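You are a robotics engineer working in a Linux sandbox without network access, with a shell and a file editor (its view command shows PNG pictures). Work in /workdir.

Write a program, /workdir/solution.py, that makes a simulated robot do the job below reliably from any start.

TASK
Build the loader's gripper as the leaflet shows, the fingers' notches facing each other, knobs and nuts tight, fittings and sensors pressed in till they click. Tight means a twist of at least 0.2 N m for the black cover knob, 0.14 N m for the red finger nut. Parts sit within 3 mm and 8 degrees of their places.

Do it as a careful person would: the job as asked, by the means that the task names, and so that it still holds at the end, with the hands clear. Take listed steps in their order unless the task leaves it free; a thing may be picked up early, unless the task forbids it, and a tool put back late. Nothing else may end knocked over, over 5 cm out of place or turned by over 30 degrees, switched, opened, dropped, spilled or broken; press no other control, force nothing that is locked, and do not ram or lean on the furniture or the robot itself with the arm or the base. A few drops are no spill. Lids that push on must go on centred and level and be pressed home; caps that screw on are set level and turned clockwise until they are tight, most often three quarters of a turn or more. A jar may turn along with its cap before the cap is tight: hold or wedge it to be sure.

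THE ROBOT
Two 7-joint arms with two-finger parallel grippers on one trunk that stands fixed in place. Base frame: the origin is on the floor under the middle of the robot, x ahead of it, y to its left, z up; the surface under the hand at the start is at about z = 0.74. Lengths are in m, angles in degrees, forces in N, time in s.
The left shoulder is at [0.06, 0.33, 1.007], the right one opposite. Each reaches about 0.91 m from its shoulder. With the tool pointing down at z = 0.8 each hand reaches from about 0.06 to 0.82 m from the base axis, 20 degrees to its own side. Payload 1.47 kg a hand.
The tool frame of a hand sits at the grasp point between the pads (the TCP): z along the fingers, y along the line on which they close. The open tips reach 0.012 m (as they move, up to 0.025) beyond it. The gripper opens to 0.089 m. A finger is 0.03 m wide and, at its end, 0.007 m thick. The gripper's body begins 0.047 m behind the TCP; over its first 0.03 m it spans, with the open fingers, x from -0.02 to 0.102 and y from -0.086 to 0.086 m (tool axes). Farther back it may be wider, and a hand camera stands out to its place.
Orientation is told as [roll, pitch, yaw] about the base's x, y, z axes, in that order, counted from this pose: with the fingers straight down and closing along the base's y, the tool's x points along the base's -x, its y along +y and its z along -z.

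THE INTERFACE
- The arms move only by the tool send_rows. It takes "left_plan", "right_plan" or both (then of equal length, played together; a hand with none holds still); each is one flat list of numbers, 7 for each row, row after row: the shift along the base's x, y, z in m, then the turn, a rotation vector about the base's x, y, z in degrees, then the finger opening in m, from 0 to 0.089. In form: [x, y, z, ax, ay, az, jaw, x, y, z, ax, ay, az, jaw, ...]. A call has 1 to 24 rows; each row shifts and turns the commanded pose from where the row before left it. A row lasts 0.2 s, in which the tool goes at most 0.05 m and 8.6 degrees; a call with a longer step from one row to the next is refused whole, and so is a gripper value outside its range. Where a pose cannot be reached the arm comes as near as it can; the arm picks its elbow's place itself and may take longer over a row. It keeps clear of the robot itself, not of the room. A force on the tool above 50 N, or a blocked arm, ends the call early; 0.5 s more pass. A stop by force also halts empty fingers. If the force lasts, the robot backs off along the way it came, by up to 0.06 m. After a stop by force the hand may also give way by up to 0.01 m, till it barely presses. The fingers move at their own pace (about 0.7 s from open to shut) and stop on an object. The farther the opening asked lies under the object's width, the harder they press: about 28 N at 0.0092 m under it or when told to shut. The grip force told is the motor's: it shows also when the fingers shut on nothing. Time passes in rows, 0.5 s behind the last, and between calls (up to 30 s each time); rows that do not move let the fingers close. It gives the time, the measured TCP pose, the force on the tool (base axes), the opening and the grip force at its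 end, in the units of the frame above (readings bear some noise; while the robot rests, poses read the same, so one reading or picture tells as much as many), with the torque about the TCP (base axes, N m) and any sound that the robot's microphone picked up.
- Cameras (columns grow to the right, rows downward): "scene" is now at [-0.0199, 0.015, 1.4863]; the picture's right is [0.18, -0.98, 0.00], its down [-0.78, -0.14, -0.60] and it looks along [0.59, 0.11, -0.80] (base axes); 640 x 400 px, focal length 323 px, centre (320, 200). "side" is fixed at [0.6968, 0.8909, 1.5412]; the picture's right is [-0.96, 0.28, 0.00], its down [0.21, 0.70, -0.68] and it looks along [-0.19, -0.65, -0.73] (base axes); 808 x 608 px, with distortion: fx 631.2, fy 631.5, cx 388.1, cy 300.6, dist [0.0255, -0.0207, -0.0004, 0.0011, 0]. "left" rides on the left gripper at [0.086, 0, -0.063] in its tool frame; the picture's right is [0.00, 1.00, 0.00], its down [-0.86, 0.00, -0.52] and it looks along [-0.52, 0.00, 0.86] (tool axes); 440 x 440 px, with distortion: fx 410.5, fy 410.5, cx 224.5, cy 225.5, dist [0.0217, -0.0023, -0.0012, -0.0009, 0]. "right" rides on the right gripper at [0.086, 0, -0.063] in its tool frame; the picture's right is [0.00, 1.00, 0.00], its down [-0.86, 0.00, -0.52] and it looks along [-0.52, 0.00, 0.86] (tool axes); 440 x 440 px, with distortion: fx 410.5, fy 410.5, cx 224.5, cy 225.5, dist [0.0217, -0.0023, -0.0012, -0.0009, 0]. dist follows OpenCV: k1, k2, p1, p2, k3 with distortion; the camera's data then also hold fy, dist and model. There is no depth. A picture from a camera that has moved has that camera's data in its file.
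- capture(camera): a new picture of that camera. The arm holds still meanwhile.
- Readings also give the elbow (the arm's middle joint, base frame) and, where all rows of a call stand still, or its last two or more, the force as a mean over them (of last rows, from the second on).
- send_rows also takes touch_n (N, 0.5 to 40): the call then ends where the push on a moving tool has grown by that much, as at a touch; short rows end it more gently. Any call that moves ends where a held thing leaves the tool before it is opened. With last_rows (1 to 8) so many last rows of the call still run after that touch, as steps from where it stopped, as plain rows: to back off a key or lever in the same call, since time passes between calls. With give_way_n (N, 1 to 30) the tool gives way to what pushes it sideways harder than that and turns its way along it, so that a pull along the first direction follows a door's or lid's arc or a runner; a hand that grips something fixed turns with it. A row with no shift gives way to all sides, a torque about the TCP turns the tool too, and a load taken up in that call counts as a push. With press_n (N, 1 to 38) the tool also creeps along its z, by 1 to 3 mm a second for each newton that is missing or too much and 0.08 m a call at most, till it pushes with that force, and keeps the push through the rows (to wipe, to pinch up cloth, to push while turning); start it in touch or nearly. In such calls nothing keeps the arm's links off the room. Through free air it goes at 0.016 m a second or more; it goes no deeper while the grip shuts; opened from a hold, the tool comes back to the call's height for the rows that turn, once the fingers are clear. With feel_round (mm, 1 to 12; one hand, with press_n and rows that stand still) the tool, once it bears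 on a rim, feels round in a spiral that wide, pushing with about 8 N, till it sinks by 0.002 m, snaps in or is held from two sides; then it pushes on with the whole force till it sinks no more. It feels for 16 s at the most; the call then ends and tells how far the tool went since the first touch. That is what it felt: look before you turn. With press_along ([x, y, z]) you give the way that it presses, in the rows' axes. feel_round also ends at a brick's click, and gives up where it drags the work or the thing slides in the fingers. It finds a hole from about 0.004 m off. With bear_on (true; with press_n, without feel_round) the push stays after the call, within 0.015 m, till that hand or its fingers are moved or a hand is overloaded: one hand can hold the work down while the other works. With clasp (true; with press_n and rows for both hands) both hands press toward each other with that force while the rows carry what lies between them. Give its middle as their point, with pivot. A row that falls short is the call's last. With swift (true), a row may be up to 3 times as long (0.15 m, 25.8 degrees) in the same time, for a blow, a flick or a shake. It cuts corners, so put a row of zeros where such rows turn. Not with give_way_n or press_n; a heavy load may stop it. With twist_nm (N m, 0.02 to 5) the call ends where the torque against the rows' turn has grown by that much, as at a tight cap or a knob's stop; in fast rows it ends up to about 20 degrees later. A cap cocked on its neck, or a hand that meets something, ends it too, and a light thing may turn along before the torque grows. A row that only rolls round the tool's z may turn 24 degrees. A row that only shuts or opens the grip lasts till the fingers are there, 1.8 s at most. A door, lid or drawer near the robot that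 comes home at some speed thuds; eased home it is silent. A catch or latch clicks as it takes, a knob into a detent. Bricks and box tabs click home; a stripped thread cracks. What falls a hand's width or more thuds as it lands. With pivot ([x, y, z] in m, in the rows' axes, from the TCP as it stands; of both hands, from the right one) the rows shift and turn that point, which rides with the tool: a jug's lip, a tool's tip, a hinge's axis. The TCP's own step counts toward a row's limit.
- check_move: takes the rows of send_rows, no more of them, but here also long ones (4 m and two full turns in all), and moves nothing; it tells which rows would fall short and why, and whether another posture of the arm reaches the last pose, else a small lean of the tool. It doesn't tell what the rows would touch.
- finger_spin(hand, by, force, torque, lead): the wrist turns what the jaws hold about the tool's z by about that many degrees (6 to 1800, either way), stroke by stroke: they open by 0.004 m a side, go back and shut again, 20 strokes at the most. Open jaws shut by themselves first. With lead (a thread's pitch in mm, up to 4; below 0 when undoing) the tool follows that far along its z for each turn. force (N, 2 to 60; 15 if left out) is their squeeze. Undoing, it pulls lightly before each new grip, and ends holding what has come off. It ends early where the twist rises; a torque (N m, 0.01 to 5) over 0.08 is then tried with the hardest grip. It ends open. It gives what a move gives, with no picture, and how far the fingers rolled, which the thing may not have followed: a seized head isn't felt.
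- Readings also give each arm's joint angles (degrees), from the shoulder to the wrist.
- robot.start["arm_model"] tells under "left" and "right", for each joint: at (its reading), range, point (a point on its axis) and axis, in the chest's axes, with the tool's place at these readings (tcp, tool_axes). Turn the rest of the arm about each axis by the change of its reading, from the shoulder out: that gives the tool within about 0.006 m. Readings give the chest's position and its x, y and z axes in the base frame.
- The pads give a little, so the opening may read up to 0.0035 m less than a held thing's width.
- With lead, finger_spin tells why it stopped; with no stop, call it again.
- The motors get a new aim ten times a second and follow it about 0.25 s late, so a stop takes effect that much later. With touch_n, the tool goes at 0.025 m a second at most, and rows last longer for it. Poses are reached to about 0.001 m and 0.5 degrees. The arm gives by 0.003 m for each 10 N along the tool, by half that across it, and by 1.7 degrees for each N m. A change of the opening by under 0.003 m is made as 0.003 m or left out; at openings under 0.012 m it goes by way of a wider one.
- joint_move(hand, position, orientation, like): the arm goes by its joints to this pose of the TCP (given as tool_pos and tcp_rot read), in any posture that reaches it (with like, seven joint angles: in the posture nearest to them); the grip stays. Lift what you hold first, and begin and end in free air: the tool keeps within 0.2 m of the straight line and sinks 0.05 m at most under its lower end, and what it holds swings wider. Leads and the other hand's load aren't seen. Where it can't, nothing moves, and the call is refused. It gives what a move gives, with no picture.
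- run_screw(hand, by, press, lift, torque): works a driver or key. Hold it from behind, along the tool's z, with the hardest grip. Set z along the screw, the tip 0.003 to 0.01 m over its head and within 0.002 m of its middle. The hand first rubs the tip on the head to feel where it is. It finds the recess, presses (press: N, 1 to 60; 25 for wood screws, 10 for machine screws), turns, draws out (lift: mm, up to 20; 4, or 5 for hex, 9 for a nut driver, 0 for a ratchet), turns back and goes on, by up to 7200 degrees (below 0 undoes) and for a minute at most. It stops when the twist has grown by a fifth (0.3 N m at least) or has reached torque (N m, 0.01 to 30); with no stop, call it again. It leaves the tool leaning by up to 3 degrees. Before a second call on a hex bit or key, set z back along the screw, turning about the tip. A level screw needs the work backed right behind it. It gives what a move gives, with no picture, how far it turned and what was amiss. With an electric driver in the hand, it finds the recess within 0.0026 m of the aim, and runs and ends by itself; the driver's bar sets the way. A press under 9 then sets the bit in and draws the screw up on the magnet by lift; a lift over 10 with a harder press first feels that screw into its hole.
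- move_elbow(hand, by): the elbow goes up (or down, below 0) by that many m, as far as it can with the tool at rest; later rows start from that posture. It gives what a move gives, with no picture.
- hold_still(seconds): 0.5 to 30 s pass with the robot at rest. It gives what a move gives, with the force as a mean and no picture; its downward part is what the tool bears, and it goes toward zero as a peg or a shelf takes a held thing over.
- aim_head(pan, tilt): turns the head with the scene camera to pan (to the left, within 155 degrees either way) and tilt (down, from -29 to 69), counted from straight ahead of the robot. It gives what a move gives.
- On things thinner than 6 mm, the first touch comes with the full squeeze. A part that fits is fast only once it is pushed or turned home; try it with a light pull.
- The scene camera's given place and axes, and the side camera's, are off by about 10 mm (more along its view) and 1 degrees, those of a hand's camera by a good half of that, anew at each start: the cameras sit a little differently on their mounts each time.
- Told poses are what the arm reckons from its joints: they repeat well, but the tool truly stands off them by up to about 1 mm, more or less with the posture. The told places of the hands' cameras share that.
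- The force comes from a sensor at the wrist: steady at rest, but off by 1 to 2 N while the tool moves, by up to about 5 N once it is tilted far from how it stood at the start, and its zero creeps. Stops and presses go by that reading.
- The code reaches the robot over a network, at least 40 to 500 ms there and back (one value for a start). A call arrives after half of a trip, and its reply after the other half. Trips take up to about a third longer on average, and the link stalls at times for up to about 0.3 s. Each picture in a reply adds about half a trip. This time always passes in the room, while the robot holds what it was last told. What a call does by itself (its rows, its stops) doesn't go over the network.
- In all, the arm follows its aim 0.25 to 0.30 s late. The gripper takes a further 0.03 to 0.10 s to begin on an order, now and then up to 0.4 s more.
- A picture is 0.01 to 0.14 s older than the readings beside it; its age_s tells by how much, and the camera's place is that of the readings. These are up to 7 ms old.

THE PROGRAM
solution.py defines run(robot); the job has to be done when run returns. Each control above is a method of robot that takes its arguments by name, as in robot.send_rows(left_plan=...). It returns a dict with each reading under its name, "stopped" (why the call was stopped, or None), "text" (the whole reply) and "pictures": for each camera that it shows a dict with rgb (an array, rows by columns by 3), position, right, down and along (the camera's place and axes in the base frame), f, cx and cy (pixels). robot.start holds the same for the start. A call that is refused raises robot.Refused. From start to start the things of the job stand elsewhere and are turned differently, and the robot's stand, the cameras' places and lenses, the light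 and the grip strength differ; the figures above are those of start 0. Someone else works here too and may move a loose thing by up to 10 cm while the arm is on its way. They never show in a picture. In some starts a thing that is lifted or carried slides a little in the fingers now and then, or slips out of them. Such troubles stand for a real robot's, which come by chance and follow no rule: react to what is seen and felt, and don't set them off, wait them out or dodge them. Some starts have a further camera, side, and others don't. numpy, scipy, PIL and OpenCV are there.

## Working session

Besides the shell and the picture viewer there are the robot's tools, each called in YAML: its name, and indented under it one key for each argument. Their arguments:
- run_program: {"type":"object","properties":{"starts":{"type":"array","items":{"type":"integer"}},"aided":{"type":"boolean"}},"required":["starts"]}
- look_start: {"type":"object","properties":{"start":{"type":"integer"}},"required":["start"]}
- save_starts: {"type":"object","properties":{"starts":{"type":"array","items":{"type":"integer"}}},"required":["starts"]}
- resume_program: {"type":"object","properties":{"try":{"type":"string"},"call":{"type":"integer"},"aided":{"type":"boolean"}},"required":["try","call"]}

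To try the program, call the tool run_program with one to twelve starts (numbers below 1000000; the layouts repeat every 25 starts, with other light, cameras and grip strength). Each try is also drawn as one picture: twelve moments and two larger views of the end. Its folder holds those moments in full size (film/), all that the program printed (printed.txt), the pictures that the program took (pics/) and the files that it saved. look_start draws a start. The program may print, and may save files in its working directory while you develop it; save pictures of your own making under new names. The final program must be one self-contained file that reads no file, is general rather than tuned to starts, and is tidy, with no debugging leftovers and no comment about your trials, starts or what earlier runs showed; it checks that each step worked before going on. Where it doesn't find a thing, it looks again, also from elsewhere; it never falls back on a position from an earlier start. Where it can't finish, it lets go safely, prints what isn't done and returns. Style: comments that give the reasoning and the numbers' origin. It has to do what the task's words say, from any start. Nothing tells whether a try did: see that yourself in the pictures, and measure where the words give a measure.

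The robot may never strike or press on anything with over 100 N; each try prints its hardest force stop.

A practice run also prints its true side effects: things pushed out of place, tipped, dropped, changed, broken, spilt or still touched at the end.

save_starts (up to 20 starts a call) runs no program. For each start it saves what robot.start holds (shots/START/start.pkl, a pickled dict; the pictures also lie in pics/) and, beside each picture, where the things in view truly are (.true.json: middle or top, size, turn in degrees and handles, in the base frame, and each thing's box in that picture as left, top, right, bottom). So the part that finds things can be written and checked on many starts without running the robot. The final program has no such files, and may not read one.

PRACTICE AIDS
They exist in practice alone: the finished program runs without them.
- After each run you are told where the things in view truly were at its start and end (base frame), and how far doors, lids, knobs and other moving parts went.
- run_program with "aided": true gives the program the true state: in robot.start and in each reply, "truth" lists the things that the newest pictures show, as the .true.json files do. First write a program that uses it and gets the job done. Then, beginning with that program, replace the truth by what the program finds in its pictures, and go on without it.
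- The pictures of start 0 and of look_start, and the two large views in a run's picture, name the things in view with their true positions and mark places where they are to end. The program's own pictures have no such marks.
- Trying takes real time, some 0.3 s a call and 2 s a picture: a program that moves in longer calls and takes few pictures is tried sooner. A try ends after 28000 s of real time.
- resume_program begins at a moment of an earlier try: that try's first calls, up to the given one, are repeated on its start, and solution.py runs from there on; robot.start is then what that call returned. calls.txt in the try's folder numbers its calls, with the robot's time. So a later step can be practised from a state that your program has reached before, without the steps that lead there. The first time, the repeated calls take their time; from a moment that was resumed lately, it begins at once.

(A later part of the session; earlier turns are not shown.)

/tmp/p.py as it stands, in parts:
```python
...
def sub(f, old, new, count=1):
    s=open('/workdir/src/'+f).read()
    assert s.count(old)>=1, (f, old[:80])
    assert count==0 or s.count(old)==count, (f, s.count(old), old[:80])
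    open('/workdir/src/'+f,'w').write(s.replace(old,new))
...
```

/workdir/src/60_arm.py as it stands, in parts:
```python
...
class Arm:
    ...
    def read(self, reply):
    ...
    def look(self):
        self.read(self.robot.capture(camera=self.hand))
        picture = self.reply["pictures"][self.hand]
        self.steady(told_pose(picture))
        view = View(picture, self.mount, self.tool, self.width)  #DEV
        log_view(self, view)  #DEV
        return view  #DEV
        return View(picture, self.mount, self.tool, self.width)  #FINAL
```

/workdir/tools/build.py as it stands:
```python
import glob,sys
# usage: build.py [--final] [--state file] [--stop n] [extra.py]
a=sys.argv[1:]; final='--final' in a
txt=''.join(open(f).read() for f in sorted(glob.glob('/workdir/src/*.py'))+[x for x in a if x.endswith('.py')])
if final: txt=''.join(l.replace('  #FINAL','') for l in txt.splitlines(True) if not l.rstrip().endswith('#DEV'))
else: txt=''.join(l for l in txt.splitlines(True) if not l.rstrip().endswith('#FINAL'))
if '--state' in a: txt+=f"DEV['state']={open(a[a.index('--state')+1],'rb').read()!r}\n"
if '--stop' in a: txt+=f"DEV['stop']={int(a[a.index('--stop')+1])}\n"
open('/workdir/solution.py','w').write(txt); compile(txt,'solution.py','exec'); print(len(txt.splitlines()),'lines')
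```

```bash
cd /workdir && sed -n 360,700p src/80_job.py
```

```text
        local = inverse(arm.tool) @ tool @ inverse(grasp.local)
        arm.load = Load(kind, local, arm.width, plan.goal if thing.tumbled else T)
        if plan.final:
            self.see_load(arm, arm.look())

    def reach_down(self, arm, tool):
        if arm.move(arm.corrected(tool), 2 * MM, touch_n=5):
            if arm.tool[2, 3] > tool[2, 3] + 2 * MM:
                raise Trouble("a finger met something on its way down")
            arm.rise(0.7 * MM)

    def let_go(self, arm):
        """Gives the Thing that was the arm's load."""
        load, arm.load = arm.load, None
        arm.set_jaw(arm.width + RELEASE + 1.5 * MM)
        return Thing(load.kind, arm.tool @ load.local)

    def set_down(self, arm, goal):
        """Puts the load on the mat, by touch; without a goal, on whatever lies straight below."""
        if goal is None:
            arm.move(raised(arm.aim, self.scene.level - arm.aim[2, 3]), 4 * MM, touch_n=3)
        elif np.greater(apart(arm.aim, tool := goal @ inverse(arm.load.local)), (0.005, 3)).any():
            self.travel(arm, raised(tool, 0.018))
            arm.move(raised(tool, -8 * MM), 1.5 * MM, touch_n=3)
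        thing = self.let_go(arm)
        self.scene.things.append(thing)
        arm.rise(0.04)
        return thing

    def shove(self, thing, plan):
        arm, tool, shift = plan.arm, thing.pose @ plan.grasp.taking, (plan.goal - thing.pose)[:3, 3]
        self.make_way(arm)
        self.scene.misses.append(tool)  # should the part stay where it is, the next push will be another
        self.travel(arm, raised(tool, 0.025), 0.0)
        self.reach_down(arm, tool)
        arm.move(shifted(arm.aim, shift), 5 * MM, touch_n=12)  # far more than any part takes to slide
        thing.pose = shifted(thing.pose, (arm.tool - tool)[:3, 3] * (1, 1, 0))
        arm.move(shifted(arm.aim, -4 * MM * unit(shift)))
        arm.rise(0.04)

    def relocate(self, thing, plan):
        """Brings a thing to a stop on its way; gives its record there."""
        log("  relocate", plan.arm.hand, "shove" * bool(plan.shoves), plan.cost, tilt_of(thing.pose @ plan.grasp.taking), tilt_of(plan.goal @ plan.grasp.local), thing.middle, apply(plan.goal, thing.kind.middle), thing.kind.tipped_by(plan.goal[2, :3]))  #DEV
        if plan.shoves:
            self.shove(thing, plan)
            return thing
        self.pick(thing, plan)
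        return self.set_down(plan.arm, plan.goal)

    def lower_in(self, arm, step, tool):
        """Lowers the part from just over its mouth; True if it gets as deep as it should."""
        arm.move(raised(tool, step.mouth + 3.5 * MM), 5 * MM)
        if self.see_load(arm, arm.look()):
            return False
        end = arm.corrected(tool)
        enough = step.mouth - 0.8 * MM if step.twist else step.drop + 2.5 * MM
        # A light touch finds the seat. Mouths have lead-ins 2 mm wide, down which a firmer push guides the part.
        for push in (4, 10, 12):
            rows, height = [], arm.aim[2, 3] - tool[2, 3]
            while height > -2 * MM:
                # A stop takes 0.25 s to act, so the rows are short wherever a touch is likely.
                height -= 3 * MM if step.drop + 5.5 * MM < height < step.mouth - 6 * MM else 0.8 * MM
                rows.append(raised(end, height))
            arm.play(rows, touch_n=push)
            log("    left", push, (arm.tool - tool)[:3, 3] @ tool[:3, :3] * 1000 * (1, 1, 0), (arm.tool - tool)[2, 3] * 1000, arm.force)  #DEV
            if arm.tool[2, 3] - tool[2, 3] < enough:
                return True
            end[:2, 3] = arm.tool[:2, 3]  # the next push goes on from where this one has guided the part
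        return False

    def insert(self, arm, step):
        """Brings the part that the arm holds into its place; gives the tool's pose with the part fully home."""
        hover = step.top + (0.022 if step.parent else 0.014)
        self.travel(arm, raised(step.seat(self.scene) @ inverse(arm.load.local), hover))
        for each in self.arms:
            each.clicked = False
        # Later tries go a lead-in's width to each side.
        for aside in ((0, 0), (0, 0), (-2, 0), (2, 0), (0, 2), (0, -2)):
            view = arm.look()
            self.see_load(arm, view)
            error = self.see_place(arm, view, step)
            tool = error @ step.seat(self.scene) @ inverse(arm.load.local)
            tool = shifted(tool, turn((0, 0, yaw_of(tool))) @ (*aside, 0) * MM)
            arm.move(raised(tool, step.top + 8 * MM), 8 * MM)
            if self.lower_in(arm, step, tool):
                return tool
            arm.rise(tool[2, 3] + hover - arm.aim[2, 3])
        raise Trouble(f"the {step.name} does not go in")

    def screw(self, arm, step, seated):
        """Runs a knob or nut down its stud, stroke by stroke, and tightens it. The fingers end open round it."""
        load, arm.load = arm.load, None
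        grip, lead = step.kind.grip, THREAD_LEAD[step.kind]
        # Across the pads the part is centred, whatever the camera says.
        axis = apply(arm.tool, load.local[:3, 3] * (abs(load.local[0, 3]) > 1.5 * MM, 0, 1))
        axis[2] = (seated @ load.local)[2, 3] + grip.middle[2] - grip.depth + tip_reach(grip.width)
        height = arm.tool[2, 3] - seated[2, 3]

        def clockwise(start, angles):
            return [flat_pose(*axis, -angle) @ pose(-axis) @ start for angle in angles]

        def room():
            return 168 - arm.kinematics.sense * arm.joints[6]

        def regrip():
            """Back by whole lobes of the knob, and toward where the stud pulled the hand."""
            axis[:2] += np.clip(0.1 * arm.force[:2], -1, 1) * MM
            arm.set_jaw(load.width + CLEAR)
            arm.aim = raised(arm.aim, (arm.tool - arm.aim)[2, 3])  # rolling rows follow the thread by themselves
            upright = pose(axis + max(height, 0) * UP, tool_axes(yaw_of(arm.tool) + 180))
            arm.move(upright)
            arm.play(clockwise(upright, -22.5 * np.arange(1, 2 * int((335 - room()) / 45) + 1)))
            arm.set_jaw(load.width - LIGHT)
            if arm.width < load.width - 3 * MM:
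                raise Trouble(f"the {step.name} is no longer between the fingers")

        for stroke in range(16):  # about 7 strokes of 315 degrees bring it down
            before = arm.joints[6]
            pace = 15 if stroke else 8  # the first grip may be askew, and only a pure roll may go fast
            if room() < 30 or not arm.play(clockwise(arm.aim, np.arange(pace, room(), pace)), twist_nm=0.08):
                height -= lead * abs(arm.joints[6] - before) / 360
                regrip()
                continue
            height -= lead * abs(arm.joints[6] - before) / 360
            if room() < 70:
                regrip()
            # The sensor's zero is off by a few hundredths, so the aim is half as much again as is asked for.
            arm.set_jaw(load.width - FIRM)
            twists = []
            while len(twists) < 12 and max(twists, default=0) < 1.5 * step.twist:
                arm.play(clockwise(arm.aim, (2, 4)))
                twists.append(arm.moment[2])
            arm.set_jaw(load.width + CLEAR)
            log("    twists", np.array(twists), arm.moment[2], "height", height * 1000, stroke)  #DEV
            if max(twists) - arm.moment[2] > 1.15 * step.twist:
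                return
            regrip()
        raise Trouble(f"the {step.name} does not get tight")

    def centre_slide(self, arm, step):
        """With the fingers round its nut, pushes a rack back to the middle of its slot."""
        place = step.parent.place(self.scene)
        for _ in range(3):
            self.see_place(arm, arm.look(), step)
            off = (step.parent.thing.pose - place)[:3, 3] @ place[:3, 0]
            if abs(off) < 0.9 * MM:
                return
            log("    centring", off * 1000)  #DEV
            arm.set_jaw(step.kind.grip.width - LIGHT)
            arm.move(shifted(arm.aim, -off * place[:3, 0]), 1 * MM)
            arm.set_jaw(step.kind.grip.width + CLEAR)

    def press(self, step):
        """Presses on the part's top with the shut fingers till it clicks: plugs need up to 30 N. Gives the arm."""
        top = apply(step.place(self.scene), (0, 0, step.kind.shape.bounds()[1, 2]))
        options = [pose(top - axes[:, 2] * tip_reach(0), axes) for axes in
                   [tool_axes(yaw_of(self.scene.body.pose) + yaw) for yaw in range(0, 360, 15)]]
        crowding = self.scene.heights(without=step.thing).crowding(options, 0.0, 0.0)
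        costs = np.array([crowding + arm.kinematics.strain(options, HEADROOM) + 5 * np.linalg.norm(arm.tool[:3, 3] - top)
                          for arm in self.arms])
        which, option = np.unravel_index(costs.argmin(), costs.shape)
        arm, tool = self.arms[which], options[option]
        self.make_way(arm)
        self.travel(arm, raised(tool, 0.014), 0.0)
        arm.move(arm.corrected(tool), 1 * MM, touch_n=3)
        for _ in range(10):
            if self.clicked or arm.force[2] > 34 or arm.tool[2, 3] < tool[2, 3] - 4 * MM:
                break
            arm.move(raised(arm.aim, -3 * MM), 1 * MM)  # about 7 N more
        log("    pressed", self.clicked, (arm.tool[2, 3] - tool[2, 3]) * 1000, arm.force)  #DEV
        arm.move(raised(tool, 0.03), 0.01)
        if not self.clicked:
            raise Trouble(f"the {step.name} did not click")
        return arm

    def examine(self, arm, view, step):
        """How the view shows the step's part: the support and its pose."""
        error = self.see_place(arm, view, step)
        seat, shape = error @ step.seat(self.scene), step.kind.shape
        others = self.scene.solids([step.thing], error)
        # It sits on its guide, so a miss is mostly one of height or lean. Only a rack is free to slide.
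        slack = (2, 2, 0.5, 1, 1, 2) if step.kind is RACK else (0.6, 0.6, 2, 2, 2, 5)
        starts = [(0, 0, z, 0, 0, 0) for z in np.arange(0, step.mouth / MM + 2, 4)]
        starts += [(0, 0, 0, 0, 0, yaw) for yaw in (-20, 20) if step.kind in (KNOB, FITTING)]
        support, T = best_fit(view, shape, seat, pose(apply(seat, step.kind.middle)), slack, 2.5 * MM, starts, others)
        off = inverse(seat) @ T  #DEV
        log("    sits", step.name, support, off[:3, 3] * 1000, turn_vector(off[:3, :3]))  #DEV
        log_fit(view, step.kind, T)  #DEV
        return support, inverse(error) @ T

    def confirm(self, arm, step, higher=0.0):
        """Checks that the part sits in its place, or up to so much higher; gives its pose.

        The first look is from where `arm` stands; a doubt is settled from other sides.
        """
        thing, views = step.thing, []
        for _ in range(3):
            if arm and not views:
                views.append(arm.look())
            else:
                arm, view = self.view_of([arm] if arm else self.arms, thing.middle, 0.18, (5, 15, 25), unlike=views)
                views.append(view)
            support, T = self.examine(arm, views[-1], step)
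            if support > 0.55 and step.accepts(self.scene, T, higher):
                if thing.kind is RACK:
                    thing.pose = flat_pose(*T[:2, 3], thing.pose[2, 3], yaw_of(T))
                return T
        thing.pose, thing.fixed, step.thing, self.scene.lost = T, False, None, thing
        raise Trouble(f"the {step.name} does not sit in its place")

    # ---- the steps

    def fetch(self, step):
        """Takes a part for the step, by way of other spots if need be; gives the arm that holds it."""
        for _ in range(5):
            thing, plan = self.locate(step)
            if plan.final:
                log("  plan", plan.arm.hand, plan.cost, tilt_of(thing.pose @ plan.grasp.taking), plan.goal[:3, 3], plan.grasp.opening)  #DEV
                self.pick(thing, plan)
                step.alike = inverse(step.place(self.scene)) @ plan.goal
                return plan.arm
            thing = self.relocate(thing, plan)
            thing.pose = step.kind.settled(thing.pose, self.scene.level)
        raise Trouble(f"the {step.kind.name} could not be brought within reach")

    def rescue(self, step):
        """Finds the lost part and, unless it has fallen into its place, lays it in its usual rest on the mat."""
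        scene, kind = self.scene, step.kind
        for _ in range(8):
            near_by = scene.lost in scene.things
            if not self.hunt():
                if not near_by:
                    scene.lost = None  # a survey of the whole mat will follow
                    return
            elif near_by:
                thing = scene.lost
                if step.accepts(scene, thing.pose, step.mouth if step.twist else step.drop * step.clicks):
                    scene.forget(thing)
                    return self.put_in_place(step)
                settled = kind.settled(thing.pose, scene.level)
                if kind.tipped_by(thing.pose[2, :3]) < 7 and thing.middle[2] < apply(settled, kind.middle)[2] + 2.5 * MM:
                    scene.forget(thing)
                    return scene.things.append(Thing(kind, settled))
                plan = plan_righting(scene, self.arms, thing) or plan_shove(scene, self.arms, thing)
                if not plan:
                    raise Trouble(f"no way was found to free the {kind.name}")
                scene.lost = self.relocate(thing, plan)
        raise Trouble(f"the {kind.name} could not be laid the right way up")

    def put_in_place(self, step):
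        step.thing = Thing(step.kind, step.seat(self.scene), fixed=True)
        self.scene.things.append(step.thing)

    def take_on_stud(self, step):
        """Grips a knob or nut anew whose screwing was broken off; gives the arm and its pose when home."""
        T, kind = self.confirm(None, step, step.mouth), step.kind
        thing, heights = step.thing, self.scene.heights(without=step.thing)
        thing.pose = T = flat_pose(*T[:3, 3], yaw_of(T))
        plan = best_move(self.arms, kind, T, grasps_of(self.scene, kind, T, heights), [T], heights, step.lean)
        if not plan:
            raise Trouble(f"there is no room to grip the {step.name}")
        self.pick(thing, plan)
        return plan.arm, raised(plan.arm.tool, step.seat(self.scene)[2, 3] - T[2, 3])

    def mount(self, step):
        """Does a step, or what is left of it."""
        arm = None
        if self.scene.lost:
            self.rescue(step)
        if not step.thing or step.twist:
            if step.thing:
                arm, seated = self.take_on_stud(step)
            else:
                arm = self.fetch(step)
                seated = self.insert(arm, step)
            self.put_in_place(step)
            if step.twist:
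                self.screw(arm, step, seated)
                if step.parent:
                    self.centre_slide(arm, step)
            else:
                self.let_go(arm)
            arm.rise(0.045)
        if step.clicks:
            self.confirm(arm, step, step.drop + 2 * MM)
            arm = self.press(step)
        self.confirm(arm, step)
        step.done = True

    def recover(self):
        """Brings both hands, empty, into free air."""
        for arm in self.arms:
            load = arm.load
            if load and arm.gripping:
                refuge, load.refuge = load.refuge, None  # should the way there fail, it is set down where it is
                self.scene.lost = self.set_down(arm, refuge)
            elif load:
                log("SLIP", load.kind.name, arm.tool[:3, 3], load.refuge[:3, 3] if load.refuge is not None else None)  #DEV
                self.scene.lost, arm.load = Thing(load.kind, arm.tool @ load.local), None
            elif arm.gripping:
                arm.set_jaw(arm.width + CLEAR)
            if self.scene and arm.tool[2, 3] < self.scene.level + 0.15:
                arm.rise(0.04)
            arm.move_by_joints(arm.tool, arm.joints)  # this sets the commanded pose anew

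    def persist(self, action, *arguments):
        """Tries an action up to eight times; True once it has worked."""
        for attempt in range(8):
            try:
                if attempt:
                    self.recover()
                if attempt in (3, 5):  # a fresh approach, in case the arms' postures are to blame
                    self.withdraw()
                action(*arguments)
                return True
            except Exception as trouble:  # also a refused call, or a fit that an odd picture upsets
                print(f"Trouble: {trouble}")
                log("TROUBLE", trouble, "" if isinstance(trouble, Trouble) else __import__("traceback").format_exc())  #DEV
        return False

    def withdraw(self):
        self.recover()
        for arm in self.arms:
            self.park(arm)

    def build(self):
        """Works through the leaflet until a step fails, then lets go and draws the hands back."""
        if dev_restore(self) or self.persist(self.survey):  #DEV
        if self.persist(self.survey):  #FINAL
            for step in self.steps:
                if step.thing: step.done = True; continue  #DEV
                if dev_save(self, step): break  #DEV
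                if not self.persist(self.mount, step):
                    break
        self.persist(self.withdraw)
        left = [step.name for step in self.steps if not step.done]
        print(f"Not done: {', '.join(left)}." if left else "The gripper is built.")


def run(robot):
    Job(robot).build()
```

```bash
cd /workdir && python3 tools/build.py --stop 1
```

```text
2529 lines
```

run_program:
  starts: [82]

```text
start 82: the program ran to its end; ended at 34 s after 44 calls; force stops 0; side effects: none; picture: runs/023_start82/film.png
truly, at the start (base frame, m): brass pinion middle [0.562, 0.212, 0.754], turned -166.0 degrees; slotted cover middle [0.705, 0.249, 0.757], turned -106.0 degrees; rack slide middle [0.725, 0.068, 0.767], turned -161.0 degrees; blue riser block middle [0.796, -0.325, 0.746], turned -149.0 degrees; notched finger middle [0.49, -0.027, 0.747], turned -134.0 degrees; rack slide middle [0.477, 0.184, 0.767], turned 71.0 degrees; blue riser block middle [0.475, -0.493, 0.746], turned -174.0 degrees; notched finger middle [0.548, -0.305, 0.747], turned -5.0 degrees; black cover knob middle [0.589, 0.355, 0.748], turned -19.0 degrees; red finger nut middle [0.756, -0.128, 0.748], turned 78.0 degrees; brass air fitting middle [0.622, -0.26, 0.748], turned 155.0 degrees; orange jaw sensor middle [0.718, -0.037, 0.748], turned -155.0 degrees; black cover knob middle [0.409, 0.286, 0.748], turned 92.0 degrees; red finger nut middle [0.72, -0.19, 0.748], turned -170.0 degrees; brass air fitting middle [0.478, -0.092, 0.748], turned 21.0 degrees; orange jaw sensor middle [0.37, -0.255, 0.748], turned 144.0 degrees
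truly, at the end (base frame, m): brass pinion middle [0.562, 0.212, 0.754], turned -166.0 degrees; slotted cover middle [0.705, 0.249, 0.757], turned -106.0 degrees; rack slide middle [0.725, 0.068, 0.767], turned -161.0 degrees; blue riser block middle [0.796, -0.325, 0.746], turned -149.0 degrees; notched finger middle [0.49, -0.027, 0.747], turned -134.0 degrees; rack slide middle [0.477, 0.184, 0.767], turned 71.0 degrees; blue riser block middle [0.475, -0.493, 0.746], turned -174.0 degrees; notched finger middle [0.548, -0.305, 0.747], turned -5.0 degrees; black cover knob middle [0.589, 0.355, 0.748], turned -19.0 degrees; red finger nut middle [0.756, -0.128, 0.748], turned 78.0 degrees; brass air fitting middle [0.622, -0.26, 0.748], turned 155.0 degrees; orange jaw sensor middle [0.718, -0.037, 0.748], turned -155.0 degrees; black cover knob middle [0.409, 0.286, 0.748], turned 92.0 degrees; red finger nut middle [0.72, -0.19, 0.748], turned -170.0 degrees; brass air fitting middle [0.478, -0.092, 0.748], turned 21.0 degrees; orange jaw sensor middle [0.37, -0.255, 0.748], turned 144.0 degrees
Trouble: 'left_tcp_rot'
Trouble: 'left_tcp_rot'
Trouble: 'left_tcp_rot'
Trouble: 'left_tcp_rot'
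Trouble: 'left_tcp_rot'
Trouble: 'left_tcp_rot'
Trouble: 'left_tcp_rot'
Trouble: 'left_tcp_rot'
Not done: pinion, left rack, right rack, cover, left knob, right knob, left riser, right riser, left notched finger, right notched finger, left nut, right nut, left fitting, right fitting, left sensor, right sensor.
```

```bash
cd /workdir && grep -n "def look" -B22 -A12 backup_021.py | sed -n 1,60p; cat src/30_view.py
```

```text
1141-            shown = view.shows(pixels, 0)
1142-            coded = np.round(np.linalg.norm(points - view.eye, axis=1) / MM) * 100 + thing.kind.colours
1143-            np.minimum.at(nearest, tuple(pixels[shown].T[::-1]), coded[shown].astype(np.float32))
1144-            if shown.any():
1145-                _, _, pixels, normals = visible_edges(view, thing.shape, thing.pose, scene.solids([thing]))
1146-                for side in (-1, 0, 1):
1147-                    known_edges[((facing(normals) + side) % 8, *np.round(pixels).astype(int).T[::-1])] = True
1148-        distance, known = np.divmod(cv2.erode(nearest, disc(2)).astype(int), 100)
1149-        self.depth = np.where(view.blocked | scene.backdrop(view, known > 0), 0, distance * MM)
1150-        self.depth[[0, -1]] = self.depth[:, [0, -1]] = 0  # points outside the picture count as hidden
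1151-
1152-        self.colours = np.zeros((len(COLOURS), *known.shape), np.float32)
1153-        for index in np.unique(kind.colours):
1154-            name = COLOURS[index]
1155-            own = masks["grey" if name == "light" else name]  # metal is light only where it faces up
1156-            expected = (known == index) | (known == COLOURS.index("grey")) & (name in ("light", "dark"))
1157-            self.colours[index] = np.where(own, ~grown(expected, 2), np.where(masks["mat"], -1.0, -0.6))
1158-
1159-        sharp = view.contrast.clip(0) * np.array([~grown(layer, 2) for layer in known_edges])
1160-        self.edges = {spread: np.array([cv2.GaussianBlur(cv2.dilate(layer, disc(spread)), (0, 0), 0.3 + 0.7 * spread)
1161-                                        for layer in sharp]) for spread in (0, 1, 3)}
1162-
1163:    def lookup(self, points):
1164-        """The points' pixels, their rows and columns, and which of the points nothing known hides."""
1165-        pixels = self.view.project(points)
1166-        u, v = np.moveaxis(np.clip(np.round(pixels).astype(int), 0, np.array(self.depth.shape[::-1]) - 1), -1, 0)
1167-        return pixels, v, u, np.linalg.norm(points - self.view.eye, axis=-1) < self.depth[v, u] + 5 * MM
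1168-
1169-    def promise(self, points):
1170-        """Up to 1 where the kind's colour shows around a point, down to -1 over the bare mat."""
1171-        size = self.kind.radius * self.view.focal[0] / np.linalg.norm(points.mean(0) - self.view.eye)
1172-        _, v, u, shown = self.lookup(points)
1173-        return cv2.GaussianBlur(self.colours[COLOURS.index(self.kind.main_colour)], (0, 0), 0.25 * size)[v, u] * shown
1174-
1175-    def scores(self, poses, spread):
--
1462-        except self.robot.Refused as e:  #DEV
1463-            log("joint_move refused", self.hand, target[:3, 3], angles, like, e)  #DEV
1464-            return False
1465-        self.note = ("joints", like.round())  #DEV
1466-        self.arrive(reply, target)
1467-        self.expect(target)
1468-        return True
1469-
1470-    def follow_postures(self, path, postures):
1471-        """Follows a path by the joints, in legs that stay within 5 mm of it. In rows the arm picks
1472-        its own posture, and may flip its wrist or its elbow on the way."""
1473-        wanted, start = self.kinematics.probes(postures), 0
1474-        while start < len(path) - 1:
1475-            for end in range(len(path) - 1, start, -1):
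1476-                straight = self.kinematics.probes(np.linspace(postures[start], postures[end], 4 * (end - start) + 1))
1477-                misses = np.linalg.norm(wanted[start:end + 1, None] - straight, axis=3).max(2).min(1)
1478-                if misses.max() < 5 * MM:
1479-                    break
1480-            if not self.move_by_joints(path[end], postures[end]):
1481-                self.follow(path[start + 1:end + 1], shift=0.03)
1482-            start = end
1483-
1484:    def look(self):
1485-        view = View(self.robot.capture(camera=self.hand)["pictures"][self.hand], self.mount, self.width)


# --------------------------------------------------------------------------
# Pictures, and fitting the edges of a shape to them
# --------------------------------------------------------------------------

FAINT = 7.0  # in tone per pixel: grain gives slopes of about 2, a faint edge 6, a plain one over 20
CAMERA = pose((0.086, 0, -0.063), turn((0, -31.1, 0)) @ turn((0, 0, 90)))  # in the tool frame, to some mm


def told_pose(picture):
    u, _, vt = np.linalg.svd(np.array([picture["right"], picture["down"], picture["along"]], float).T)
    return pose(picture["position"], u @ vt)


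class View:
    """A picture of a hand's camera, taken at that pose of the tool and with the fingers at `width`."""

    def __init__(self, picture, mount, tool, width):
        self.told, self.tool, self.width = told_pose(picture), tool, width
        self.focal = np.array([picture["f"], picture.get("fy", picture["f"])])
        self.centre = np.array([picture["cx"], picture["cy"]])
        self.dist = np.array(picture.get("dist", np.zeros(5)), float)
        self.rgb = np.ascontiguousarray(picture["rgb"])
        # The square root evens out contrast between dark and bright parts.
        self.tone = cv2.GaussianBlur(np.sqrt(self.rgb.astype(np.float32) * 255), (0, 0), 0.6)
        self.remount(mount)

    def remount(self, mount):
        """`mount` corrects the camera's told pose."""
        self.pose = self.told @ mount
        fingers = np.zeros(self.rgb.shape[:2], np.uint8)
        for box in finger_boxes(self.width):
            pixels = self.project(apply(self.tool, box_corners(box)))
            cv2.fillConvexPoly(fingers, cv2.convexHull(np.round(pixels).astype(np.int32)), 1)
        self.blocked = grown(fingers, 2)  # the pixels behind the hand's own fingers

    @property
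    def eye(self):
        return self.pose[:3, 3]

    def masks(self):
        return colour_masks(self.rgb)

    def contrast(self):
        """For each of eight directions, how plainly (up to 1) an edge that faces that way shows."""
        dy, dx = np.gradient(self.tone, axis=(0, 1))
        slopes = np.array([((dx * c + dy * s) ** 2).sum(2) for c, s in polar(1.0, np.arange(8) * 22.5)], np.float32)
        plain = (slopes - np.roll(slopes, 4, 0)) / (slopes + np.roll(slopes, 4, 0) + FAINT ** 2) * ~self.blocked
        return np.array([cv2.GaussianBlur(layer, (0, 0), 1.0) for layer in plain])

    def project(self, points, camera=None):
        local = apply(inverse(self.pose if camera is None else camera), points)
        xy = np.clip(local[..., :2] / np.maximum(local[..., 2:], 0.01), -1.5, 1.5)
        x, y = xy[..., 0], xy[..., 1]
        k1, k2, p1, p2, k3 = self.dist
        r2 = x * x + y * y
        gain = 1 + r2 * (k1 + r2 * (k2 + r2 * k3))
        bent = np.stack([x * gain + 2 * p1 * x * y + p2 * (r2 + 2 * x * x),
                         y * gain + 2 * p2 * x * y + p1 * (r2 + 2 * y * y)], -1)
        return bent * self.focal + self.centre

    def on_level(self, pixels, z):
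        """Where the rays through these pixels meet the level z."""
        K = np.array([[self.focal[0], 0, self.centre[0]], [0, self.focal[1], self.centre[1]], [0, 0, 1]])
        xy = cv2.undistortPoints(np.asarray(pixels, float).reshape(-1, 1, 2), K, self.dist).reshape(-1, 2)
        rays = np.c_[xy, np.ones(len(xy))] @ self.pose[:3, :3].T
        return self.eye + rays * ((z - self.eye[2]) / np.minimum(rays[:, 2:], -0.01))

    def shows(self, pixels, border=3):
        height, width = self.blocked.shape
        u, v = np.moveaxis(np.round(pixels).astype(int), -1, 0)
        inside = (u >= border) & (u < width - border) & (v >= border) & (v < height - border)
        return inside & ~self.blocked[np.clip(v, 0, height - 1), np.clip(u, 0, width - 1)]

    def sample(self, image, pixels):
        pixels = pixels.astype(np.float32)
        return cv2.remap(image, pixels[..., 0], pixels[..., 1], cv2.INTER_LINEAR, borderMode=cv2.BORDER_REPLICATE)


def facing(normals):
    """Which layer of a view's contrast belongs to each edge normal."""
    return np.round(np.degrees(np.arctan2(normals[..., 1], normals[..., 0])) / 22.5).astype(int) % 8


RAY_STEPS = np.r_[np.arange(0.7, 8, 0.8), np.arange(8, 70, 2.5)] * MM


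def rays_to(eye, points):
    return points[:, None] + unit(eye - points)[:, None] * RAY_STEPS[:, None]


def visible_edges(view, shape, T, others=()):
    """Edge points of the shape at pose T that the view shows, with their normals in the picture."""
    eye = apply(inverse(T), view.eye)
    points, tangents = shape.edges(eye)
    pixels = view.project(apply(T, points))
    along = view.project(apply(T, points + tangents * MM)) - pixels
    seen = view.shows(pixels) & (np.linalg.norm(along, axis=1) > 0.25)
    rays = rays_to(eye, points[seen])
    hidden = shape.contains(rays).any(1)
    for other, other_pose in others:
        hidden |= other.contains(apply(inverse(other_pose) @ T, rays)).any(1)
    seen[seen] = ~hidden
    return seen, points[seen], pixels[seen], unit(along[seen][:, ::-1] * (1, -1))


def find_edges(view, pixels, normals, reach):
    """For each point, the offset along its normal to the likeliest edge, and a weight of 0 to 1."""
    if not len(pixels):
        return np.zeros(0), np.zeros(0)
    offsets = np.arange(-np.ceil(reach) - 1.5, np.ceil(reach) + 2, 0.5)
    lines = pixels[:, None] + normals[:, None] * offsets[:, None]
    sideways = normals[:, None, ::-1] * (1, -1)
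    profile = sum(view.sample(view.tone, lines + k * sideways) for k in (-1, 0, 1)) / 3
    slope = np.linalg.norm(profile[:, 2:] - profile[:, :-2], axis=2)
    offsets = offsets[1:-1]
    before, middle, after = slope[:, :-2], slope[:, 1:-1], slope[:, 2:]
    strength = middle ** 2 / (middle ** 2 + FAINT ** 2)
    merit = (middle >= before) * (middle > after) * strength * middle ** 0.3
    merit *= np.exp(-0.5 * (offsets[1:-1] / (0.7 * reach)) ** 2)
    rows, best = np.arange(len(pixels)), merit.argmax(1)
    a, b, c = before[rows, best], middle[rows, best], after[rows, best]
    found = offsets[1:-1][best] + 0.25 * np.clip((a - c) / np.minimum(a - 2 * b + c, -1e-6), -1, 1)
    clear = view.shows(pixels + normals * found[:, None])
    return found, strength[rows, best] * (merit[rows, best] > 0) * clear


def tip_reach(width):
    """How far the fingertips stand beyond the TCP: they swing on links 55 mm long."""
    return (np.sqrt(55.0 ** 2 - (width / MM / 2 - 9) ** 2) - 29.8) * MM


def finger_boxes(width):
    """(low, high) corners, in the tool frame, of the boxes that make up the two fingers."""
    tip, pad = tip_reach(width) / MM, width / MM / 2
    boxes = [((-15.5, pad, tip - 42), (15.5, pad + 7, tip)),
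             ((-10, pad + 7, tip - 42), (10, pad + 14, tip - 10)),
             ((-14, pad + 2, tip - 56), (14, pad + 21, tip - 37))]
    return [np.array(box) * (1, side, 1) * MM for box in boxes for side in (-1, 1)]


def box_corners(box):
    return np.array(list(itertools.product(*box.T)))
```

```bash
cd /workdir && cat > /tmp/e.py <<'EOF'
exec(open('/workdir/tools/p.py').read())
sub('src/60_arm.py', '''        self.read(self.robot.capture(camera=self.hand))
        picture = self.reply["pictures"][self.hand]
''', '''        picture = self.robot.capture(camera=self.hand)["pictures"][self.hand]
''')
EOF
cat tools/p.py; python3 /tmp/e.py; tail -12 src/60_arm.py; python3 tools/build.py --stop 1
```

```text
import re
def sub(f, old, new, count=1):
    s=open('/workdir/src/'+f).read()
    assert s.count(old)>=1, (f, old[:80])
    assert count==0 or s.count(old)==count, (f, s.count(old), old[:80])
    open('/workdir/src/'+f,'w').write(s.replace(old,new))
def between(f, start, end, new):
    s=open('/workdir/src/'+f).read()
    assert s.count(start)==1, (f, s.count(start), start)
    i=s.index(start); j=s.index(end,i+len(start)) if end else len(s)
    open('/workdir/src/'+f,'w').write(s[:i]+new+s[j:])
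        axes = Rotation.from_matrix(tools[:, :3, :3].transpose(0, 2, 1) @ cameras[:, :3, :3]).mean().as_matrix()
        self.tool = told @ inverse(pose(place, axes))
        if len(self.pairs) % 20 == 9: log("    camera", self.hand, (place - CAMERA[:3, 3]) * 1000, turn_vector(axes @ CAMERA[:3, :3].T), self.offset * 1000)  #DEV

    def look(self):
        self.read(self.robot.capture(camera=self.hand))
        picture = self.reply["pictures"][self.hand]
        self.steady(told_pose(picture))
        view = View(picture, self.mount, self.tool, self.width)  #DEV
        log_view(self, view)  #DEV
        return view  #DEV
        return View(picture, self.mount, self.tool, self.width)  #FINAL
2529 linesTraceback (most recent call last):
  File "/tmp/e.py", line 2, in <module>
    sub('src/60_arm.py', '''        self.read(self.robot.capture(camera=self.hand))
    ~~~^^^^^^^^^^^^^^^^^^^^^^^^^^^^^^^^^^^^^^^^^^^^^^^^^^^^^^^^^^^^^^^^^^^^^^^^^^^^
            picture = self.reply["pictures"][self.hand]
            ^^^^^^^^^^^^^^^^^^^^^^^^^^^^^^^^^^^^^^^^^^^
    ''', '''        picture = self.robot.capture(camera=self.hand)["pictures"][self.hand]
    ^^^^^^^^^^^^^^^^^^^^^^^^^^^^^^^^^^^^^^^^^^^^^^^^^^^^^^^^^^^^^^^^^^^^^^^^^^^^^^^^^^^^^
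    ''')
    ^^^^
  File "<string>", line 3, in sub
FileNotFoundError: [Errno 2] No such file or directory: '/workdir/src/src/60_arm.py'
```

```bash
cd /workdir && sed -i "s#'src/60_arm.py'#'60_arm.py'#" /tmp/e.py && python3 /tmp/e.py && tail -8 src/60_arm.py && python3 tools/build.py --stop 1
```

```text
    def look(self):
        picture = self.robot.capture(camera=self.hand)["pictures"][self.hand]
        self.steady(told_pose(picture))
        view = View(picture, self.mount, self.tool, self.width)  #DEV
        log_view(self, view)  #DEV
        return view  #DEV
        return View(picture, self.mount, self.tool, self.width)  #FINAL
2528 lines
```

run_program:
  starts: [82,77]

```text
start 82: the program ran to its end; ended at 125 s after 75 calls; force stops 0; side effects: none; picture: runs/024_start82/film.png
truly, at the start (base frame, m): brass pinion middle [0.562, 0.212, 0.754], turned -166.0 degrees; slotted cover middle [0.705, 0.249, 0.757], turned -106.0 degrees; rack slide middle [0.725, 0.068, 0.767], turned -161.0 degrees; blue riser block middle [0.796, -0.325, 0.746], turned -149.0 degrees; notched finger middle [0.49, -0.027, 0.747], turned -134.0 degrees; rack slide middle [0.477, 0.184, 0.767], turned 71.0 degrees; blue riser block middle [0.475, -0.493, 0.746], turned -174.0 degrees; notched finger middle [0.548, -0.305, 0.747], turned -5.0 degrees; black cover knob middle [0.589, 0.355, 0.748], turned -19.0 degrees; red finger nut middle [0.756, -0.128, 0.748], turned 78.0 degrees; brass air fitting middle [0.622, -0.26, 0.748], turned 155.0 degrees; orange jaw sensor middle [0.718, -0.037, 0.748], turned -155.0 degrees; black cover knob middle [0.409, 0.286, 0.748], turned 92.0 degrees; red finger nut middle [0.72, -0.19, 0.748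], turned -170.0 degrees; brass air fitting middle [0.478, -0.092, 0.748], turned 21.0 degrees; orange jaw sensor middle [0.37, -0.255, 0.748], turned 144.0 degrees
truly, at the end (base frame, m): brass pinion middle [0.62, -0.05, 0.79], turned -180.0 degrees; slotted cover middle [0.705, 0.249, 0.757], turned -106.0 degrees; rack slide middle [0.725, 0.068, 0.767], turned -161.0 degrees; blue riser block middle [0.796, -0.325, 0.746], turned -149.0 degrees; notched finger middle [0.49, -0.027, 0.747], turned -134.0 degrees; rack slide middle [0.477, 0.184, 0.767], turned 71.0 degrees; blue riser block middle [0.475, -0.493, 0.746], turned -174.0 degrees; notched finger middle [0.548, -0.305, 0.747], turned -5.0 degrees; black cover knob middle [0.589, 0.355, 0.748], turned -19.0 degrees; red finger nut middle [0.756, -0.128, 0.748], turned 78.0 degrees; brass air fitting middle [0.622, -0.26, 0.748], turned 155.0 degrees; orange jaw sensor middle [0.718, -0.037, 0.748], turned -155.0 degrees; black cover knob middle [0.409, 0.286, 0.748], turned 92.0 degrees; red finger nut middle [0.72, -0.19, 0.748], turned -170.0 degrees; brass air fitting middle [0.478, -0.092, 0.748], turned 21.0 degrees; orange jaw sensor middle [0.37, -0.255, 0.748], turned 144.0 degrees
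Not done: left rack, right rack, cover, left knob, right knob, left riser, right riser, left notched finger, right notched finger, left nut, right nut, left fitting, right fitting, left sensor, right sensor.

start 77: the program ran to its end; ended at 135 s after 80 calls; force stops 0; side effects: none; picture: runs/024_start77/film.png
truly, at the start (base frame, m): brass pinion middle [0.744, -0.091, 0.754], turned -17.0 degrees; slotted cover middle [0.681, 0.398, 0.757], turned -95.0 degrees; rack slide middle [0.556, 0.344, 0.767], turned -32.0 degrees; blue riser block middle [0.492, 0.019, 0.746], turned -76.0 degrees; notched finger middle [0.596, -0.309, 0.747], turned -138.0 degrees; rack slide middle [0.731, 0.146, 0.767], turned -85.0 degrees; blue riser block middle [0.448, -0.158, 0.746], turned 146.0 degrees; notched finger middle [0.4, 0.052, 0.747], turned -116.0 degrees; black cover knob middle [0.454, 0.432, 0.748], turned 1.0 degrees; red finger nut middle [0.765, -0.148, 0.748], turned -65.0 degrees; brass air fitting middle [0.4, -0.263, 0.748], turned -71.0 degrees; orange jaw sensor middle [0.513, -0.158, 0.748], turned -171.0 degrees; black cover knob middle [0.462, 0.486, 0.748], turned -122.0 degrees; red finger nut middle [0.685, -0.041, 0.748], turned 180.0 degrees; brass air fitting middle [0.829, -0.364, 0.748], turned -2.0 degrees; orange jaw sensor middle [0.503, -0.276, 0.748], turned 112.0 degrees
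truly, at the end (base frame, m): brass pinion middle [0.62, 0.051, 0.79], turned -1.0 degrees; slotted cover middle [0.681, 0.398, 0.757], turned -95.0 degrees; rack slide middle [0.556, 0.344, 0.767], turned -32.0 degrees; blue riser block middle [0.492, 0.019, 0.746], turned -76.0 degrees; notched finger middle [0.596, -0.309, 0.747], turned -138.0 degrees; rack slide middle [0.731, 0.146, 0.767], turned -85.0 degrees; blue riser block middle [0.448, -0.158, 0.746], turned 146.0 degrees; notched finger middle [0.4, 0.052, 0.747], turned -116.0 degrees; black cover knob middle [0.454, 0.432, 0.748], turned 1.0 degrees; red finger nut middle [0.765, -0.148, 0.748], turned -65.0 degrees; brass air fitting middle [0.4, -0.263, 0.748], turned -71.0 degrees; orange jaw sensor middle [0.513, -0.158, 0.748], turned -171.0 degrees; black cover knob middle [0.462, 0.486, 0.748], turned -122.0 degrees; red finger nut middle [0.685, -0.041, 0.748], turned 180.0 degrees; brass air fitting middle [0.829, -0.364, 0.748], turned -2.0 degrees; orange jaw sensor middle [0.503, -0.276, 0.748], turned 112.0 degrees
Not done: left rack, right rack, cover, left knob, right knob, left riser, right riser, left notched finger, right notched finger, left nut, right nut, left fitting, right fitting, left sensor, right sensor.
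```

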